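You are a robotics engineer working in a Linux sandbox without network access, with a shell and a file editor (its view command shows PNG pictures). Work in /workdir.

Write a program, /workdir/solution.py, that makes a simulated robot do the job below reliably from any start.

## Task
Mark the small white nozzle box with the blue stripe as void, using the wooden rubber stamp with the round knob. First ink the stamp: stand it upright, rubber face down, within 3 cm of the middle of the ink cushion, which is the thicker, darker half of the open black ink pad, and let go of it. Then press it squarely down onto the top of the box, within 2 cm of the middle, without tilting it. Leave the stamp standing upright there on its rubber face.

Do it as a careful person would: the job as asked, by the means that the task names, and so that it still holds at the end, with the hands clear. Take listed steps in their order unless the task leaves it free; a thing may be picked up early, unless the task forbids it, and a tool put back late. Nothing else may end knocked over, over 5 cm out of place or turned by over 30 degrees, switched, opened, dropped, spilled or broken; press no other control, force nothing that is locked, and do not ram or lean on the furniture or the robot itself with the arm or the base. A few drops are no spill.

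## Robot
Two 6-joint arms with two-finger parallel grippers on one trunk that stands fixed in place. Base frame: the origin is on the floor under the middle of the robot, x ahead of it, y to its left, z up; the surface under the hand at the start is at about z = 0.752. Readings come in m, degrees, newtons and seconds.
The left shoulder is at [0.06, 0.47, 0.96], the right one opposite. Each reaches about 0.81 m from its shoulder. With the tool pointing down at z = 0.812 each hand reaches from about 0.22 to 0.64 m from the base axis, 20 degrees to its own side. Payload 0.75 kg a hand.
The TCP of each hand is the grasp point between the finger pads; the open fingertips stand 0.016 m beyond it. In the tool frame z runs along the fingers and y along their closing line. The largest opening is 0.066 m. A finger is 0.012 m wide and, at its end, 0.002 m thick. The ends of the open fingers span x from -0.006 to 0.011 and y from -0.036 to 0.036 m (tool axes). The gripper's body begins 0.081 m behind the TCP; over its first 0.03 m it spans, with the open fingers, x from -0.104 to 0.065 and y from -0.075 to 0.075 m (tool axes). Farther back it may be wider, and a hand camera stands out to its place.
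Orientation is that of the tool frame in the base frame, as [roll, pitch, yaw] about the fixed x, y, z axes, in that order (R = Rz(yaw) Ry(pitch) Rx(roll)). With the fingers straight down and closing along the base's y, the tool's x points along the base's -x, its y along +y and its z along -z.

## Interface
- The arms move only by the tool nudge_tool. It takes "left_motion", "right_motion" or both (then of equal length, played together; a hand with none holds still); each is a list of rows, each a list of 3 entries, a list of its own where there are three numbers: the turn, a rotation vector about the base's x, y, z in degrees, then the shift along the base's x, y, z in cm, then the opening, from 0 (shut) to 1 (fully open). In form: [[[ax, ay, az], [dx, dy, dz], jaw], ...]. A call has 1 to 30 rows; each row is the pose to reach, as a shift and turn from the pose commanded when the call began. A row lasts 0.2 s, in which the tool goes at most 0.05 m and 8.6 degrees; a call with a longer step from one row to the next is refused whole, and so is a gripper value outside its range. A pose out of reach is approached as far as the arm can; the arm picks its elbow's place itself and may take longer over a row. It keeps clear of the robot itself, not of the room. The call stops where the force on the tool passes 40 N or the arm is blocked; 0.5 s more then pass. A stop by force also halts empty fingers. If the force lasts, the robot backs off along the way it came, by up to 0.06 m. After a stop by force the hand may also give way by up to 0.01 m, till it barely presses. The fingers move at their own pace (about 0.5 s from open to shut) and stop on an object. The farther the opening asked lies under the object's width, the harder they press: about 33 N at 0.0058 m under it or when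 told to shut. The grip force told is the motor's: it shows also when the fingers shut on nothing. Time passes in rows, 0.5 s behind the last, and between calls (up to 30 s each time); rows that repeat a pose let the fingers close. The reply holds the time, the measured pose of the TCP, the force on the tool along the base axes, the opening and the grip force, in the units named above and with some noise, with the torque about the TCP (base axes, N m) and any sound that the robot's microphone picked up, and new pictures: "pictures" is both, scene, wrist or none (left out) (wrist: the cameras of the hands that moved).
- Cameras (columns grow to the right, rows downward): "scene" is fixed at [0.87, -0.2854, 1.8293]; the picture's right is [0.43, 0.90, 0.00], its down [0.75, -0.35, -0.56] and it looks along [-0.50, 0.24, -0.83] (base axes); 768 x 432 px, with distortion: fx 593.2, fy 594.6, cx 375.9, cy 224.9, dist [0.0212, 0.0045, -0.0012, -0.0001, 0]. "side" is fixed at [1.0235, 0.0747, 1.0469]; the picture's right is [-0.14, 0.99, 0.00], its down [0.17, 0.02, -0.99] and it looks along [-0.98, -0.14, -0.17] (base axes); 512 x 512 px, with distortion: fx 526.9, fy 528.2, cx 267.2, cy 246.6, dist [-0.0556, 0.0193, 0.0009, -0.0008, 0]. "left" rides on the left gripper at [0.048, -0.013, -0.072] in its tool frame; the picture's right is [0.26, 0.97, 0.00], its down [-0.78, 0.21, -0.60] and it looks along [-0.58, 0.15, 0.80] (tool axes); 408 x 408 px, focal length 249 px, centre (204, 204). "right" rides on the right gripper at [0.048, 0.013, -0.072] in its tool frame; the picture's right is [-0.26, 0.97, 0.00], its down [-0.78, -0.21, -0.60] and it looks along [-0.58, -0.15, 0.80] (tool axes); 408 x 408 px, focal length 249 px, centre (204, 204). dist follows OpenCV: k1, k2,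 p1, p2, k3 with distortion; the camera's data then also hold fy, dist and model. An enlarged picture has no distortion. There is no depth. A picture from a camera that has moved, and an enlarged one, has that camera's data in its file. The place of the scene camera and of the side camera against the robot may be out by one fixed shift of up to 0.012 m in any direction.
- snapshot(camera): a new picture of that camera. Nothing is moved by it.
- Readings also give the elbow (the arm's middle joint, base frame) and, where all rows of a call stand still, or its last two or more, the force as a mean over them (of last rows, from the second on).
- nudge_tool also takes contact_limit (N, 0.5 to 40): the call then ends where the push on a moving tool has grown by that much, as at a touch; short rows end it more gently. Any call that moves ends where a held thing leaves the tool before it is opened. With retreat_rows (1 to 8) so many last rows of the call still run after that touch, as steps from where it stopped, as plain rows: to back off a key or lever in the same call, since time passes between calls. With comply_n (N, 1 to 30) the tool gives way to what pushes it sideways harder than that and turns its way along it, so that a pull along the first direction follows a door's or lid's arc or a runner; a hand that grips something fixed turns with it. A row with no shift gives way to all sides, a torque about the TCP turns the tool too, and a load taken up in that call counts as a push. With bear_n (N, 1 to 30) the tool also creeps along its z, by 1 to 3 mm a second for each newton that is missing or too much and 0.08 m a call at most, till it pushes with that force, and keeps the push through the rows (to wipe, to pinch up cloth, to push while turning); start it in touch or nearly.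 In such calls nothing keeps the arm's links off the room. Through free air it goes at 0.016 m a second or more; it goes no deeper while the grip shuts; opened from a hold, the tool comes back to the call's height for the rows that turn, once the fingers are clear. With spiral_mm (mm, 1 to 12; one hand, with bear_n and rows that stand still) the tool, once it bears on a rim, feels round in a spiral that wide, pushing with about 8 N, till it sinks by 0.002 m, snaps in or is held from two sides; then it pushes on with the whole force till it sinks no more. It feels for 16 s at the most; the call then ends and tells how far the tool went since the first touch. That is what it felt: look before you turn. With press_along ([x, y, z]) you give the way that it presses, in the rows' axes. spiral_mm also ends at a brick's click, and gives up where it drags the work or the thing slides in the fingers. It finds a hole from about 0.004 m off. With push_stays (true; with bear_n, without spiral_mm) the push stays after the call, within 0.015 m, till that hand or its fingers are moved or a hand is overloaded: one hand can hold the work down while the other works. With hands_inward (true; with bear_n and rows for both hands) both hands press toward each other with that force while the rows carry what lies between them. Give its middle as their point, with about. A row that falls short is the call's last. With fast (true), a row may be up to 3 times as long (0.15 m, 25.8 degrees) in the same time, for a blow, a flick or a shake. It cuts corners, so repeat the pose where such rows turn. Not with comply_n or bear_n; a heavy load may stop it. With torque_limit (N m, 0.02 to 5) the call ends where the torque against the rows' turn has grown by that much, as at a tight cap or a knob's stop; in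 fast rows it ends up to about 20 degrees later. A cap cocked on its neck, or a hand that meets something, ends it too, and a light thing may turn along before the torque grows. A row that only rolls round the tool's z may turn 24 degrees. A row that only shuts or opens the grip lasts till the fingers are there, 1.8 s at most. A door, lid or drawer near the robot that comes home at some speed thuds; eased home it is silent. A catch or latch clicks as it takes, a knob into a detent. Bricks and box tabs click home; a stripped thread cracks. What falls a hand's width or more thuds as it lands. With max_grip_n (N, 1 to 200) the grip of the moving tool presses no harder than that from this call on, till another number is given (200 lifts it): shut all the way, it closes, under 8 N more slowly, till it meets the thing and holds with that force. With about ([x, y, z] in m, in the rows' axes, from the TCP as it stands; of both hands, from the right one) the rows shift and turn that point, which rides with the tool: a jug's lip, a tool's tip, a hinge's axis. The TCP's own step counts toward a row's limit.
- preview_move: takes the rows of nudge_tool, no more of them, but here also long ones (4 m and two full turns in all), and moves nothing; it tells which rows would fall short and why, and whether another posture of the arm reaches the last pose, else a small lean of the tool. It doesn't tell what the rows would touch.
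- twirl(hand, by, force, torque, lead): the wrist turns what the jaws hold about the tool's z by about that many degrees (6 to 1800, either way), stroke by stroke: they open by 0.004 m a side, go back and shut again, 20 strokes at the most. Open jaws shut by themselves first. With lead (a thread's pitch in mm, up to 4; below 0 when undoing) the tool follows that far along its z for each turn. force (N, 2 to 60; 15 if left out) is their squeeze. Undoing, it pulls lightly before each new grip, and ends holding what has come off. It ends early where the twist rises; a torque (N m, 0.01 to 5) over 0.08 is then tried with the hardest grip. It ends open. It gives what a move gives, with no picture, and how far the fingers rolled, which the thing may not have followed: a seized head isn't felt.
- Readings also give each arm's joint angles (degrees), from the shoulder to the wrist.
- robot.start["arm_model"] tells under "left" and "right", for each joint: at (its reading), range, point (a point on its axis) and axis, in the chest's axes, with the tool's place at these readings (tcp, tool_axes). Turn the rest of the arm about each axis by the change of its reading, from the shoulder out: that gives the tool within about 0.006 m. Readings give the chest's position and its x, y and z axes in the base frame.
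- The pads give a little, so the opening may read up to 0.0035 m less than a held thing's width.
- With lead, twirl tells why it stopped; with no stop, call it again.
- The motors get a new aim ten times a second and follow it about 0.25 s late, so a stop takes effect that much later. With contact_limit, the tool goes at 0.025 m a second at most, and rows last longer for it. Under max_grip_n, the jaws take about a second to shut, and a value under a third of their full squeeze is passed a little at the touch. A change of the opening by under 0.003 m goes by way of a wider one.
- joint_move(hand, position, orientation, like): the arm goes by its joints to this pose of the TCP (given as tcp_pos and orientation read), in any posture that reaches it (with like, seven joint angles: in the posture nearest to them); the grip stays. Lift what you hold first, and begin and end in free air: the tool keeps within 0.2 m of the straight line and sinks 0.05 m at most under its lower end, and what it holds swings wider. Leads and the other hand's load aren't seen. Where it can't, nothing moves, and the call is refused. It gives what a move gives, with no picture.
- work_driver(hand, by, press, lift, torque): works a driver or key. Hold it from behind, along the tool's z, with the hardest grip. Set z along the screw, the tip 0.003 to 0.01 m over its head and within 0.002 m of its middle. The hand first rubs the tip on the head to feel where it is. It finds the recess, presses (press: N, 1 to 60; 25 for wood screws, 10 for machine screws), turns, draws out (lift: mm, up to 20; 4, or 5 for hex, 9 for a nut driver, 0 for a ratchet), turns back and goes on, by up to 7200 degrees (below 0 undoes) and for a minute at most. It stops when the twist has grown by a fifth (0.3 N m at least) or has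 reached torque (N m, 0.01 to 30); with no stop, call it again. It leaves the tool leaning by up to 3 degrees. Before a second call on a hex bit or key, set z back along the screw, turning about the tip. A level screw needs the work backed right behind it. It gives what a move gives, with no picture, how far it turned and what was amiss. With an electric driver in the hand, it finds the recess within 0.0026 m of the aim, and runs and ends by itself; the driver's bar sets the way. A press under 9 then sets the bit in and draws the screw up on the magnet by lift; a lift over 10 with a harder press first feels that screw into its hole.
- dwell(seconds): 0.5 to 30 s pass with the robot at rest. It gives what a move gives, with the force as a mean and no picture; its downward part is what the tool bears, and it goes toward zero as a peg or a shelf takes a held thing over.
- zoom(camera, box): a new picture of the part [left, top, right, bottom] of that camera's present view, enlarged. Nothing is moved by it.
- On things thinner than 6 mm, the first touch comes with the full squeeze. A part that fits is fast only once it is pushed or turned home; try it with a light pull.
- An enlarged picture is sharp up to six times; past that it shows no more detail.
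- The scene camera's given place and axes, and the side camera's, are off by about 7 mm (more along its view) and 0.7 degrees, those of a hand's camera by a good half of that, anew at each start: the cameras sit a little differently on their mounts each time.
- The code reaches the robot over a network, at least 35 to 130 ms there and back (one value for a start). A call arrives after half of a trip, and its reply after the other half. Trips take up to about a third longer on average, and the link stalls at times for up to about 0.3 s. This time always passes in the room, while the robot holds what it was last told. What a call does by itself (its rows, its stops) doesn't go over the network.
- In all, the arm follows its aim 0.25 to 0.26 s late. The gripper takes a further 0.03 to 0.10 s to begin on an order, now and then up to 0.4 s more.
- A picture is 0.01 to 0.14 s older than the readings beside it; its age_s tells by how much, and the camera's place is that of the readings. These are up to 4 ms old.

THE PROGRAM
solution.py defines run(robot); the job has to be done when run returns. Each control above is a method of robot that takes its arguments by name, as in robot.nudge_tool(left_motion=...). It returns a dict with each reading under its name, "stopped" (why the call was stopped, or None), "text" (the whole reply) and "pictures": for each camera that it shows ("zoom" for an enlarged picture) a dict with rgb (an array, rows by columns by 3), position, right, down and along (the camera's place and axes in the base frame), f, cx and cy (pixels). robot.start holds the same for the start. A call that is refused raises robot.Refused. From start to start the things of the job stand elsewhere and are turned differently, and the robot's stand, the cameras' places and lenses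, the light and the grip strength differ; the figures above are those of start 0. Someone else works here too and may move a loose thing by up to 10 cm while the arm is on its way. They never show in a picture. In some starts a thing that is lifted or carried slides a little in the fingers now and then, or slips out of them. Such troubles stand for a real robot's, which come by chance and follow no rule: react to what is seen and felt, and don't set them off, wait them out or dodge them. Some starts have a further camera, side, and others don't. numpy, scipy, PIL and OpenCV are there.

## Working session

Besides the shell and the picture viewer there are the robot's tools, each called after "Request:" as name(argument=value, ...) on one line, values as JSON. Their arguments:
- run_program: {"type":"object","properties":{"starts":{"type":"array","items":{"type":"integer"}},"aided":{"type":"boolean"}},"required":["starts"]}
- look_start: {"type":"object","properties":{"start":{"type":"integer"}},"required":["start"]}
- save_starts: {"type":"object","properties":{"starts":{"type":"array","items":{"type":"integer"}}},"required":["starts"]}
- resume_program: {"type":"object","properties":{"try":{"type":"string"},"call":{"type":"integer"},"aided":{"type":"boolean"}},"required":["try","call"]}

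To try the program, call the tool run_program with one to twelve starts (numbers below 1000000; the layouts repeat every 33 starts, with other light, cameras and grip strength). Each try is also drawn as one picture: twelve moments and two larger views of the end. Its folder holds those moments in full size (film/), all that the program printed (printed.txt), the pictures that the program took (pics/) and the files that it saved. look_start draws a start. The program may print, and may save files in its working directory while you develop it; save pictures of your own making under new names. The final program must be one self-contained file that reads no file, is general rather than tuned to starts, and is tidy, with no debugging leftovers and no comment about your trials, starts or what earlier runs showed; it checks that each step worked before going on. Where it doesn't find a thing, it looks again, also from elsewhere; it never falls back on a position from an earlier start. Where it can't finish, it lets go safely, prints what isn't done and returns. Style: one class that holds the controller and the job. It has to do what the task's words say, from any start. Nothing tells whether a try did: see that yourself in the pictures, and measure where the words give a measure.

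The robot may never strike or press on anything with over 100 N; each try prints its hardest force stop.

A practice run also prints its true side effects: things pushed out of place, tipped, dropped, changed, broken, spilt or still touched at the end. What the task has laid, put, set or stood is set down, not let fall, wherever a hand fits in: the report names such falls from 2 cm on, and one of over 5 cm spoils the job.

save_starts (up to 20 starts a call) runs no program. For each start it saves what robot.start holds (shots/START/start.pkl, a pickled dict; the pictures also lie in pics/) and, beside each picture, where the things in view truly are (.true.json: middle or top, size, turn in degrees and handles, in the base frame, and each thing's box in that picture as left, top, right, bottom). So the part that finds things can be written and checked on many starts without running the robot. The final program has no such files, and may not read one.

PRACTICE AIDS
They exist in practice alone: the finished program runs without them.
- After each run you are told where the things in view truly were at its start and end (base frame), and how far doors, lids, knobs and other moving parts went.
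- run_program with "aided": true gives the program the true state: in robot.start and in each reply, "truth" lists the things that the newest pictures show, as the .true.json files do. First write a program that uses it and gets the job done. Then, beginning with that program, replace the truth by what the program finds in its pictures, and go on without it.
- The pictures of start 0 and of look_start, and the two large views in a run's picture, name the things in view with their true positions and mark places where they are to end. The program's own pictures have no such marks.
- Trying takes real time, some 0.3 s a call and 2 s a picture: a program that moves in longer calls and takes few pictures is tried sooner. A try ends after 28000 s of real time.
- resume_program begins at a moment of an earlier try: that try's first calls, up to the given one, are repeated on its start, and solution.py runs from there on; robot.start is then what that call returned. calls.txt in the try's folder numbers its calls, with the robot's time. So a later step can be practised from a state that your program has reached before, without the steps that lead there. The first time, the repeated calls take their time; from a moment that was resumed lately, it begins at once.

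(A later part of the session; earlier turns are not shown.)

Request:
run_program(starts=[202200,109210,968918,962414,653095,859591,590778,842641])

```text
start 202200: the program ran to its end; ended at 187 s after 77 calls; force stops 0; side effects: none; picture: runs/043_start202200/film.png
truly, at the start (base frame, m): rubber stamp middle [0.351, 0.085, 0.791], turned -90.0 degrees; ink pad top [0.447, -0.23, 0.766], turned -36.0 degrees; nozzle box middle [0.443, -0.408, 0.777], turned 155.0 degrees; probe switch middle [0.44, 0.148, 0.789], turned to -0.0 degrees (shut 0.0, open 60.0); laser height probe middle [0.495, 0.148, 0.767], turned 0.0 degrees; ink pad middle [0.468, -0.2, 0.76], turned -36.0 degrees; clear spatter guard middle [0.667, -0.35, 0.787], turned -90.0 degrees
truly, at the end (base frame, m): rubber stamp middle [0.445, -0.408, 0.841], turned -25.0 degrees; ink pad top [0.447, -0.229, 0.766], turned -36.0 degrees; nozzle box middle [0.443, -0.408, 0.777], turned 155.0 degrees; ink pad middle [0.468, -0.2, 0.76], turned -36.0 degrees; probe switch middle [0.44, 0.148, 0.789], turned to -0.0 degrees (shut 0.0, open 60.0); laser height probe middle [0.495, 0.148, 0.767], turned 0.0 degrees; clear spatter guard middle [0.667, -0.35, 0.787], turned -90.0 degrees
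truly, parts that move: probe switch turns from 0 (shut) to 60 (open) degrees: -0 at the start, -0 to -0 on the way, -0 at the end; pendant stop button slides from 0 (shut) to 6 (open) mm: 0 at the start, 0 to 0 on the way, 0 at the end; pendant mode switch turns from 0 (shut) to 60 (open) degrees: 0 at the start, 0 to 0 on the way, 0 at the end; vise screw turns from 0 (shut) to 360 (open) degrees: 0 at the start, 0 to 0 on the way, 0 at the end; HOLD key slides from 0 (shut) to 2 (open) mm: -0 at the start, -0 to -0 on the way, -0 at the end; RUN key slides from 0 (shut) to 2 (open) mm: -0 at the start, -0 to -0 on the way, -0 at the end; pendant enabling button slides from 0 (shut) to 3 (open) mm: -0 at the start, -0 to -0 on the way, -0 at the end; REC key slides from 0 (shut) to 2 (open) mm: -0 at the start, -0 to -0 on the way, -0 at the end

start 109210: the program ran to its end; ended at 177 s after 73 calls; force stops 0; side effects: none; picture: runs/043_start109210/film.png
truly, at the start (base frame, m): rubber stamp middle [0.27, 0.142, 0.791], turned -90.0 degrees; ink pad top [0.378, -0.079, 0.766], turned 110.0 degrees; nozzle box middle [0.21, -0.271, 0.777], turned -88.0 degrees; ink pad middle [0.344, -0.091, 0.76], turned 110.0 degrees; clear spatter guard middle [0.667, -0.4, 0.787], turned -90.0 degrees; probe switch middle [0.244, 0.22, 0.789], turned to -0.0 degrees (shut 0.0, open 60.0); laser height probe middle [0.3, 0.22, 0.767], turned 0.0 degrees; monitor power button middle [0.845, -0.366, 0.81], slid to -0.0 (shut 0.0, open 0.002); pendant stop button middle [0.56, 0.371, 0.836], slid to 0.0 (shut 0.0, open 0.006); pendant enabling button middle [0.505, 0.395, 0.796], slid to -0.0 (shut 0.0, open 0.003)
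truly, at the end (base frame, m): rubber stamp middle [0.21, -0.273, 0.841], turned -90.0 degrees; ink pad top [0.378, -0.079, 0.766], turned 110.0 degrees; nozzle box middle [0.21, -0.271, 0.777], turned -88.0 degrees; GAS key middle [0.453, 0.529, 0.812], slid to -0.0 (shut 0.0, open 0.002); CLEAR key middle [0.436, 0.551, 0.812], slid to -0.0 (shut 0.0, open 0.002); HOLD key middle [0.471, 0.506, 0.812], slid to -0.0 (shut 0.0, open 0.002); RUN key middle [0.488, 0.484, 0.812], slid to -0.0 (shut 0.0, open 0.002); DEL key middle [0.476, 0.547, 0.812], slid to -0.0 (shut 0.0, open 0.002); REC key middle [0.494, 0.524, 0.812], slid to -0.0 (shut 0.0, open 0.002); pendant enabling button middle [0.505, 0.395, 0.796], slid to -0.0 (shut 0.0, open 0.003); SPEED key middle [0.511, 0.502, 0.812], slid to -0.0 (shut 0.0, open 0.002); probe switch middle [0.244, 0.22, 0.789], turned to -0.0 degrees (shut 0.0, open 60.0); pendant stop button middle [0.56, 0.371, 0.836], slid to 0.0 (shut 0.0, open 0.006); laser height probe middle [0.3, 0.22, 0.767], turned 0.0 degrees; teach pendant middle [0.506, 0.539, 0.785], turned -142.0 degrees; clear spatter guard middle [0.667, -0.4, 0.787], turned -90.0 degrees
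truly, parts that move: probe switch turns from 0 (shut) to 60 (open) degrees: -0 at the start, -0 to -0 on the way, -0 at the end; monitor power button slides from 0 (shut) to 2 (open) mm: -0 at the start, -0 to -0 on the way, -0 at the end; pendant stop button slides from 0 (shut) to 6 (open) mm: 0 at the start, 0 to 0 on the way, 0 at the end; pendant enabling button slides from 0 (shut) to 3 (open) mm: -0 at the start, -0 to -0 on the way, -0 at the end; GAS key slides from 0 (shut) to 2 (open) mm: -0 at the start, -0 to -0 on the way, -0 at the end; CLEAR key slides from 0 (shut) to 2 (open) mm: -0 at the start, -0 to -0 on the way, -0 at the end; HOLD key slides from 0 (shut) to 2 (open) mm: -0 at the start, -0 to -0 on the way, -0 at the end; RUN key slides from 0 (shut) to 2 (open) mm: -0 at the start, -0 to -0 on the way, -0 at the end

start 968918: the program ran to its end; ended at 179 s after 75 calls; force stops 0; side effects: none; picture: runs/043_start968918/film.png
truly, at the start (base frame, m): rubber stamp middle [0.308, 0.283, 0.791], turned -90.0 degrees; ink pad top [0.284, 0.011, 0.766], turned -115.0 degrees; nozzle box middle [0.372, -0.15, 0.777], turned 18.0 degrees; probe switch middle [0.386, 0.42, 0.789], turned to -0.0 degrees (shut 0.0, open 60.0); laser height probe middle [0.442, 0.42, 0.767], turned 0.0 degrees; ink pad middle [0.317, -0.004, 0.76], turned -115.0 degrees; pendant enabling button middle [0.605, 0.595, 0.796], slid to -0.0 (shut 0.0, open 0.003)
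truly, at the end (base frame, m): rubber stamp middle [0.373, -0.148, 0.841], turned -160.0 degrees; ink pad top [0.284, 0.011, 0.766], turned -115.0 degrees; nozzle box middle [0.372, -0.15, 0.777], turned 18.0 degrees; probe switch middle [0.386, 0.42, 0.789], turned to -0.0 degrees (shut 0.0, open 60.0); laser height probe middle [0.442, 0.42, 0.767], turned 0.0 degrees
truly, parts that move: probe switch turns from 0 (shut) to 60 (open) degrees: -0 at the start, -0 to -0 on the way, -0 at the end; pendant enabling button slides from 0 (shut) to 3 (open) mm: -0 at the start, -0 to -0 on the way, -0 at the end; monitor power button slides from 0 (shut) to 2 (open) mm: -0 at the start, -0 to -0 on the way, -0 at the end; pendant stop button slides from 0 (shut) to 6 (open) mm: 0 at the start, 0 to 0 on the way, 0 at the end

start 962414: the program ran to its end; ended at 163 s after 72 calls; force stops 0; side effects: none; picture: runs/043_start962414/film.png
truly, at the start (base frame, m): rubber stamp middle [0.342, -0.037, 0.791], turned -90.0 degrees; ink pad top [0.484, -0.118, 0.766], turned -110.0 degrees; nozzle box middle [0.295, -0.247, 0.777], turned 95.0 degrees; probe switch middle [0.44, 0.181, 0.789], turned to -0.0 degrees (shut 0.0, open 60.0); ink pad middle [0.518, -0.13, 0.76], turned -110.0 degrees; laser height probe middle [0.495, 0.181, 0.767], turned 0.0 degrees; clear spatter guard middle [0.667, -0.4, 0.787], turned -90.0 degrees; pendant stop button middle [0.56, 0.371, 0.836], slid to 0.0 (shut 0.0, open 0.006)
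truly, at the end (base frame, m): rubber stamp middle [0.296, -0.245, 0.841], turned -90.0 degrees; ink pad top [0.484, -0.118, 0.766], turned -110.0 degrees; nozzle box middle [0.295, -0.247, 0.777], turned 94.0 degrees; GAS key middle [0.453, 0.529, 0.812], slid to -0.0 (shut 0.0, open 0.002); CLEAR key middle [0.436, 0.551, 0.812], slid to -0.0 (shut 0.0, open 0.002); HOLD key middle [0.471, 0.506, 0.812], slid to -0.0 (shut 0.0, open 0.002); RUN key middle [0.488, 0.484, 0.812], slid to -0.0 (shut 0.0, open 0.002); DEL key middle [0.476, 0.547, 0.812], slid to -0.0 (shut 0.0, open 0.002); HOME key middle [0.459, 0.569, 0.812], slid to -0.0 (shut 0.0, open 0.002); REC key middle [0.494, 0.524, 0.812], slid to -0.0 (shut 0.0, open 0.002); pendant enabling button middle [0.505, 0.395, 0.796], slid to -0.0 (shut 0.0, open 0.003); SPEED key middle [0.511, 0.502, 0.812], slid to -0.0 (shut 0.0, open 0.002); pendant stop button middle [0.56, 0.371, 0.836], slid to 0.0 (shut 0.0, open 0.006); Y plus key middle [0.499, 0.565, 0.812], slid to -0.0 (shut 0.0, open 0.002); Z plus key middle [0.481, 0.587, 0.812], slid to -0.0 (shut 0.0, open 0.002); X plus key middle [0.517, 0.542, 0.812], slid to -0.0 (shut 0.0, open 0.002)
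truly, parts that move: probe switch turns from 0 (shut) to 60 (open) degrees: -0 at the start, -0 to -0 on the way, -0 at the end; pendant stop button slides from 0 (shut) to 6 (open) mm: 0 at the start, 0 to 0 on the way, 0 at the end; GAS key slides from 0 (shut) to 2 (open) mm: -0 at the start, -0 to -0 on the way, -0 at the end; CLEAR key slides from 0 (shut) to 2 (open) mm: -0 at the start, -0 to -0 on the way, -0 at the end; HOLD key slides from 0 (shut) to 2 (open) mm: -0 at the start, -0 to -0 on the way, -0 at the end; RUN key slides from 0 (shut) to 2 (open) mm: -0 at the start, -0 to -0 on the way, -0 at the end; DEL key slides from 0 (shut) to 2 (open) mm: -0 at the start, -0 to -0 on the way, -0 at the end; HOME key slides from 0 (shut) to 2 (open) mm: -0 at the start, -0 to -0 on the way, -0 at the end

start 653095: the program ran to its end; ended at 178 s after 73 calls; force stops 0; side effects: none; picture: runs/043_start653095/film.png
truly, at the start (base frame, m): rubber stamp middle [0.283, 0.005, 0.791], turned -90.0 degrees; ink pad top [0.55, -0.062, 0.766], turned 115.0 degrees; nozzle box middle [0.302, -0.35, 0.777], turned -124.0 degrees; probe switch middle [0.44, 0.19, 0.789], turned to -0.0 degrees (shut 0.0, open 60.0); ink pad middle [0.517, -0.077, 0.76], turned 115.0 degrees; laser height probe middle [0.496, 0.19, 0.767], turned 0.0 degrees; pendant stop button middle [0.561, 0.371, 0.836], slid to 0.0 (shut 0.0, open 0.006); clear spatter guard middle [0.667, -0.4, 0.787], turned -90.0 degrees; pendant enabling button middle [0.505, 0.395, 0.796], slid to -0.0 (shut 0.0, open 0.003)
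truly, at the end (base frame, m): rubber stamp middle [0.3, -0.353, 0.841], turned -126.0 degrees; ink pad top [0.55, -0.062, 0.766], turned 115.0 degrees; nozzle box middle [0.302, -0.35, 0.777], turned -124.0 degrees; GAS key middle [0.453, 0.529, 0.812], slid to -0.0 (shut 0.0, open 0.002); CLEAR key middle [0.436, 0.551, 0.812], slid to -0.0 (shut 0.0, open 0.002); HOLD key middle [0.471, 0.506, 0.812], slid to -0.0 (shut 0.0, open 0.002); RUN key middle [0.489, 0.484, 0.812], slid to -0.0 (shut 0.0, open 0.002); DEL key middle [0.476, 0.547, 0.812], slid to -0.0 (shut 0.0, open 0.002); HOME key middle [0.459, 0.569, 0.812], slid to -0.0 (shut 0.0, open 0.002); REC key middle [0.494, 0.524, 0.812], slid to -0.0 (shut 0.0, open 0.002); pendant enabling button middle [0.505, 0.395, 0.796], slid to -0.0 (shut 0.0, open 0.003); SPEED key middle [0.511, 0.502, 0.812], slid to -0.0 (shut 0.0, open 0.002); pendant stop button middle [0.561, 0.371, 0.836], slid to 0.0 (shut 0.0, open 0.006); Y plus key middle [0.499, 0.564, 0.812], slid to -0.0 (shut 0.0, open 0.002); Z plus key middle [0.482, 0.587, 0.812], slid to -0.0 (shut 0.0, open 0.002); X plus key middle [0.517, 0.542, 0.812], slid to -0.0 (shut 0.0, open 0.002)
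truly, parts that move: probe switch turns from 0 (shut) to 60 (open) degrees: -0 at the start, -0 to -0 on the way, -0 at the end; pendant stop button slides from 0 (shut) to 6 (open) mm: 0 at the start, 0 to 0 on the way, 0 at the end; pendant enabling button slides from 0 (shut) to 3 (open) mm: -0 at the start, -0 to -0 on the way, -0 at the end; GAS key slides from 0 (shut) to 2 (open) mm: -0 at the start, -0 to -0 on the way, -0 at the end; CLEAR key slides from 0 (shut) to 2 (open) mm: -0 at the start, -0 to -0 on the way, -0 at the end; HOLD key slides from 0 (shut) to 2 (open) mm: -0 at the start, -0 to -0 on the way, -0 at the end; RUN key slides from 0 (shut) to 2 (open) mm: -0 at the start, -0 to -0 on the way, -0 at the end; DEL key slides from 0 (shut) to 2 (open) mm: -0 at the start, -0 to -0 on the way, -0 at the end

start 859591: the program ran to its end; ended at 214 s after 86 calls; force stops 0; side effects: none; picture: runs/043_start859591/film.png
truly, at the start (base frame, m): rubber stamp middle [0.576, 0.029, 0.791], turned -90.0 degrees; ink pad top [0.447, -0.022, 0.766], turned -168.0 degrees; nozzle box middle [0.53, -0.267, 0.777], turned -16.0 degrees; HOME key middle [0.459, 0.569, 0.812], slid to -0.0 (shut 0.0, open 0.002); CLEAR key middle [0.436, 0.551, 0.812], slid to -0.0 (shut 0.0, open 0.002); Z plus key middle [0.482, 0.587, 0.812], slid to -0.0 (shut 0.0, open 0.002); Z minus key middle [0.504, 0.605, 0.812], slid to -0.0 (shut 0.0, open 0.002); DEL key middle [0.476, 0.547, 0.812], slid to -0.0 (shut 0.0, open 0.002); GAS key middle [0.453, 0.529, 0.812], slid to -0.0 (shut 0.0, open 0.002); Y plus key middle [0.499, 0.564, 0.812], slid to -0.0 (shut 0.0, open 0.002); Y minus key middle [0.522, 0.582, 0.812], slid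 to -0.0 (shut 0.0, open 0.002); REC key middle [0.494, 0.524, 0.812], slid to -0.0 (shut 0.0, open 0.002); HOLD key middle [0.471, 0.506, 0.812], slid to -0.0 (shut 0.0, open 0.002); X plus key middle [0.517, 0.542, 0.812], slid to -0.0 (shut 0.0, open 0.002); X minus key middle [0.54, 0.56, 0.812], slid to -0.0 (shut 0.0, open 0.002); SPEED key middle [0.511, 0.502, 0.812], slid to -0.0 (shut 0.0, open 0.002)
truly, at the end (base frame, m): rubber stamp middle [0.529, -0.266, 0.841], turned 175.0 degrees; ink pad top [0.447, -0.022, 0.766], turned -168.0 degrees; nozzle box middle [0.53, -0.267, 0.777], turned -16.0 degrees; CLEAR key middle [0.436, 0.551, 0.812], slid to -0.0 (shut 0.0, open 0.002); GAS key middle [0.453, 0.529, 0.812], slid to -0.0 (shut 0.0, open 0.002); HOLD key middle [0.471, 0.506, 0.812], slid to -0.0 (shut 0.0, open 0.002); RUN key middle [0.489, 0.484, 0.812], slid to -0.0 (shut 0.0, open 0.002); HOME key middle [0.459, 0.569, 0.812], slid to -0.0 (shut 0.0, open 0.002); DEL key middle [0.476, 0.547, 0.812], slid to -0.0 (shut 0.0, open 0.002); REC key middle [0.494, 0.524, 0.812], slid to -0.0 (shut 0.0, open 0.002); SPEED key middle [0.511, 0.502, 0.812], slid to -0.0 (shut 0.0, open 0.002); pendant enabling button middle [0.505, 0.395, 0.796], slid to -0.0 (shut 0.0, open 0.003); Z plus key middle [0.482, 0.587, 0.812], slid to -0.0 (shut 0.0, open 0.002); Y plus key middle [0.499, 0.564, 0.812], slid to -0.0 (shut 0.0, open 0.002); X plus key middle [0.517, 0.542, 0.812], slid to -0.0 (shut 0.0, open 0.002); pendant stop button middle [0.561, 0.371, 0.836], slid to 0.0 (shut 0.0, open 0.006)
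truly, parts that move: HOME key slides from 0 (shut) to 2 (open) mm: -0 at the start, -0 to -0 on the way, -0 at the end; CLEAR key slides from 0 (shut) to 2 (open) mm: -0 at the start, -0 to -0 on the way, -0 at the end; Z plus key slides from 0 (shut) to 2 (open) mm: -0 at the start, -0 to -0 on the way, -0 at the end; Z minus key slides from 0 (shut) to 2 (open) mm: -0 at the start, -0 to -0 on the way, -0 at the end; DEL key slides from 0 (shut) to 2 (open) mm: -0 at the start, -0 to -0 on the way, -0 at the end; GAS key slides from 0 (shut) to 2 (open) mm: -0 at the start, -0 to -0 on the way, -0 at the end; Y plus key slides from 0 (shut) to 2 (open) mm: -0 at the start, -0 to -0 on the way, -0 at the end; Y minus key slides from 0 (shut) to 2 (open) mm: -0 at the start, -0 to -0 on the way, -0 at the end

start 590778: the program ran to its end; ended at 208 s after 81 calls; force stops 0; side effects: none; picture: runs/043_start590778/film.png
truly, at the start (base frame, m): rubber stamp middle [0.301, 0.033, 0.791], turned -90.0 degrees; ink pad top [0.444, 0.1, 0.766], turned 169.0 degrees; nozzle box middle [0.397, -0.279, 0.777], turned -84.0 degrees; ink pad middle [0.437, 0.064, 0.76], turned 169.0 degrees; probe switch middle [0.351, 0.27, 0.789], turned to -0.0 degrees (shut 0.0, open 60.0); clear spatter guard middle [0.667, -0.35, 0.787], turned -90.0 degrees; laser height probe middle [0.406, 0.27, 0.767], turned 0.0 degrees
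truly, at the end (base frame, m): rubber stamp middle [0.397, -0.278, 0.841], turned 94.0 degrees; ink pad top [0.444, 0.099, 0.766], turned 169.0 degrees; nozzle box middle [0.397, -0.279, 0.777], turned -84.0 degrees; probe switch middle [0.351, 0.27, 0.789], turned to -0.0 degrees (shut 0.0, open 60.0); HOLD key middle [0.471, 0.556, 0.812], slid to -0.0 (shut 0.0, open 0.002); RUN key middle [0.488, 0.534, 0.812], slid to -0.0 (shut 0.0, open 0.002); GAS key middle [0.453, 0.579, 0.812], slid to -0.0 (shut 0.0, open 0.002); pendant enabling button middle [0.505, 0.445, 0.796], slid to -0.0 (shut 0.0, open 0.003); CLEAR key middle [0.436, 0.601, 0.812], slid to -0.0 (shut 0.0, open 0.002); laser height probe middle [0.406, 0.27, 0.767], turned 0.0 degrees; pendant stop button middle [0.56, 0.421, 0.836], slid to 0.0 (shut 0.0, open 0.006); REC key middle [0.494, 0.574, 0.812], slid to -0.0 (shut 0.0, open 0.002); SPEED key middle [0.511, 0.552, 0.812], slid to -0.0 (shut 0.0, open 0.002); DEL key middle [0.476, 0.597, 0.812], slid to -0.0 (shut 0.0, open 0.002); HOME key middle [0.459, 0.619, 0.812], slid to -0.0 (shut 0.0, open 0.002); X plus key middle [0.517, 0.592, 0.812], slid to -0.0 (shut 0.0, open 0.002)
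truly, parts that move: probe switch turns from 0 (shut) to 60 (open) degrees: -0 at the start, -0 to -0 on the way, -0 at the end; HOLD key slides from 0 (shut) to 2 (open) mm: -0 at the start, -0 to -0 on the way, -0 at the end; RUN key slides from 0 (shut) to 2 (open) mm: -0 at the start, -0 to -0 on the way, -0 at the end; GAS key slides from 0 (shut) to 2 (open) mm: -0 at the start, -0 to -0 on the way, -0 at the end; pendant enabling button slides from 0 (shut) to 3 (open) mm: -0 at the start, -0 to -0 on the way, -0 at the end; CLEAR key slides from 0 (shut) to 2 (open) mm: -0 at the start, -0 to -0 on the way, -0 at the end; pendant stop button slides from 0 (shut) to 6 (open) mm: 0 at the start, 0 to 0 on the way, 0 at the end; REC key slides from 0 (shut) to 2 (open) mm: -0 at the start, -0 to -0 on the way, -0 at the end

start 842641: the program ran to its end; ended at 179 s after 75 calls; force stops 0; side effects: none; picture: runs/043_start842641/film.png
truly, at the start (base frame, m): rubber stamp middle [0.282, 0.005, 0.791], turned -90.0 degrees; ink pad top [0.393, -0.122, 0.766], turned -88.0 degrees; nozzle box middle [0.252, -0.312, 0.777], turned -1.0 degrees; ink pad middle [0.429, -0.12, 0.76], turned -88.0 degrees; probe switch middle [0.343, 0.22, 0.789], turned to -0.0 degrees (shut 0.0, open 60.0); laser height probe middle [0.398, 0.22, 0.767], turned 0.0 degrees; clear spatter guard middle [0.717, -0.4, 0.787], turned -90.0 degrees
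truly, at the end (base frame, m): rubber stamp middle [0.254, -0.313, 0.841], turned 179.0 degrees; ink pad top [0.393, -0.121, 0.766], turned -88.0 degrees; nozzle box middle [0.252, -0.312, 0.777], turned -1.0 degrees; CLEAR key middle [0.486, 0.551, 0.812], slid to -0.0 (shut 0.0, open 0.002); GAS key middle [0.503, 0.529, 0.812], slid to -0.0 (shut 0.0, open 0.002); probe switch middle [0.343, 0.22, 0.789], turned to -0.0 degrees (shut 0.0, open 60.0); HOLD key middle [0.521, 0.506, 0.812], slid to -0.0 (shut 0.0, open 0.002); RUN key middle [0.538, 0.484, 0.812], slid to -0.0 (shut 0.0, open 0.002); HOME key middle [0.509, 0.569, 0.812], slid to -0.0 (shut 0.0, open 0.002); DEL key middle [0.526, 0.547, 0.812], slid to -0.0 (shut 0.0, open 0.002); REC key middle [0.544, 0.524, 0.812], slid to -0.0 (shut 0.0, open 0.002); laser height probe middle [0.398, 0.22, 0.767], turned 0.0 degrees; pendant enabling button middle [0.555, 0.395, 0.796], slid to -0.0 (shut 0.0, open 0.003); SPEED key middle [0.561, 0.502, 0.812], slid to -0.0 (shut 0.0, open 0.002); Z plus key middle [0.531, 0.587, 0.812], slid to -0.0 (shut 0.0, open 0.002); Y plus key middle [0.549, 0.565, 0.812], slid to -0.0 (shut 0.0, open 0.002)
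truly, parts that move: probe switch turns from 0 (shut) to 60 (open) degrees: -0 at the start, -0 to -0 on the way, -0 at the end; CLEAR key slides from 0 (shut) to 2 (open) mm: -0 at the start, -0 to -0 on the way, -0 at the end; GAS key slides from 0 (shut) to 2 (open) mm: -0 at the start, -0 to -0 on the way, -0 at the end; HOLD key slides from 0 (shut) to 2 (open) mm: -0 at the start, -0 to -0 on the way, -0 at the end; RUN key slides from 0 (shut) to 2 (open) mm: -0 at the start, -0 to -0 on the way, -0 at the end; HOME key slides from 0 (shut) to 2 (open) mm: -0 at the start, -0 to -0 on the way, -0 at the end; DEL key slides from 0 (shut) to 2 (open) mm: -0 at the start, -0 to -0 on the way, -0 at the end; REC key slides from 0 (shut) to 2 (open) mm: -0 at the start, -0 to -0 on the way, -0 at the end
```

```bash
cd /workdir/dev; cat ../runs/043_*/printed.txt; OMP_NUM_THREADS=1 python3 t_ink.py '042_*' '043_*' | tail -8; cmp ../solution.py final_v2.py && cmp ../solution.py ../runs/043_start842641/solution.py && echo "solution.py is the tested clean file"; grep -c "DEV\|pickle\|truth" ../solution.py
```

```text
109210 054_right.png stamp-cushion 0.0 mm, foot z 0.767, tilt 0.0, overlap 0.91, pad merit 22.0
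202200 057_right.png stamp-cushion 4.2 mm, foot z 0.767, tilt 0.2, overlap 0.89, pad merit 22.1
590778 054_left.png stamp-cushion 0.0 mm, foot z 0.767, tilt 0.1, overlap 0.89, pad merit 19.4
653095 049_right.png stamp-cushion 4.2 mm, foot z 0.767, tilt 0.4, overlap 0.91, pad merit 18.5
842641 055_right.png stamp-cushion 3.0 mm, foot z 0.766, tilt 0.2, overlap 0.90, pad merit 23.0
859591 067_right.png stamp-cushion 6.0 mm, foot z 0.765, tilt 0.5, overlap 0.87, pad merit 16.9
962414 049_right.png stamp-cushion 6.7 mm, foot z 0.753, tilt 0.1, overlap 0.87, pad merit 20.0
968918 055_right.png stamp-cushion 6.7 mm, foot z 0.766, tilt 0.1, overlap 0.90, pad merit 19.9
solution.py is the tested clean file
0
```

View /workdir/dev/ink_check.png

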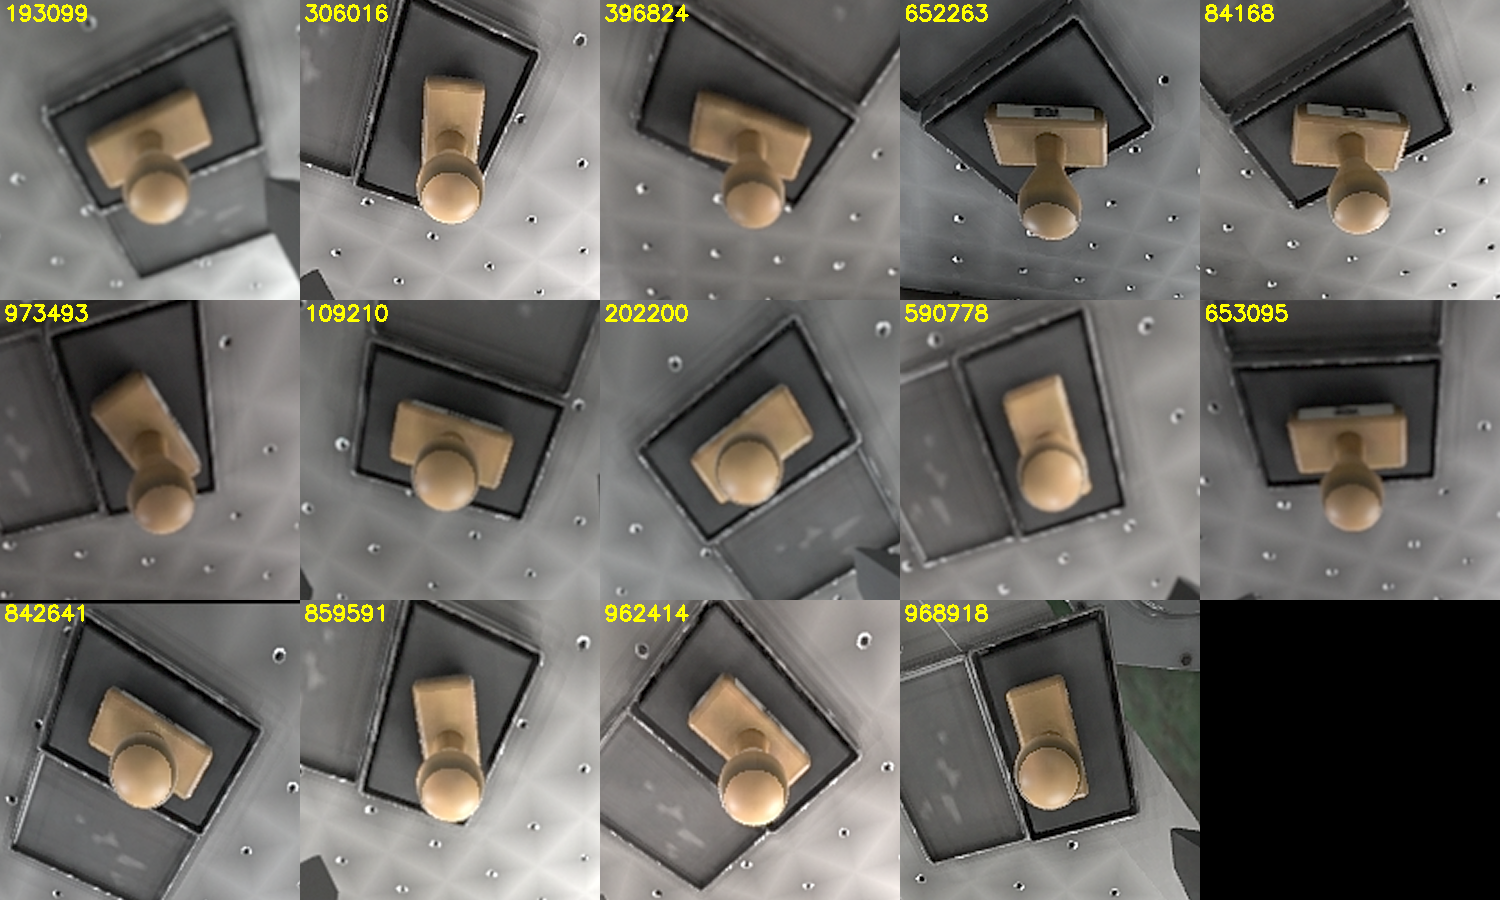

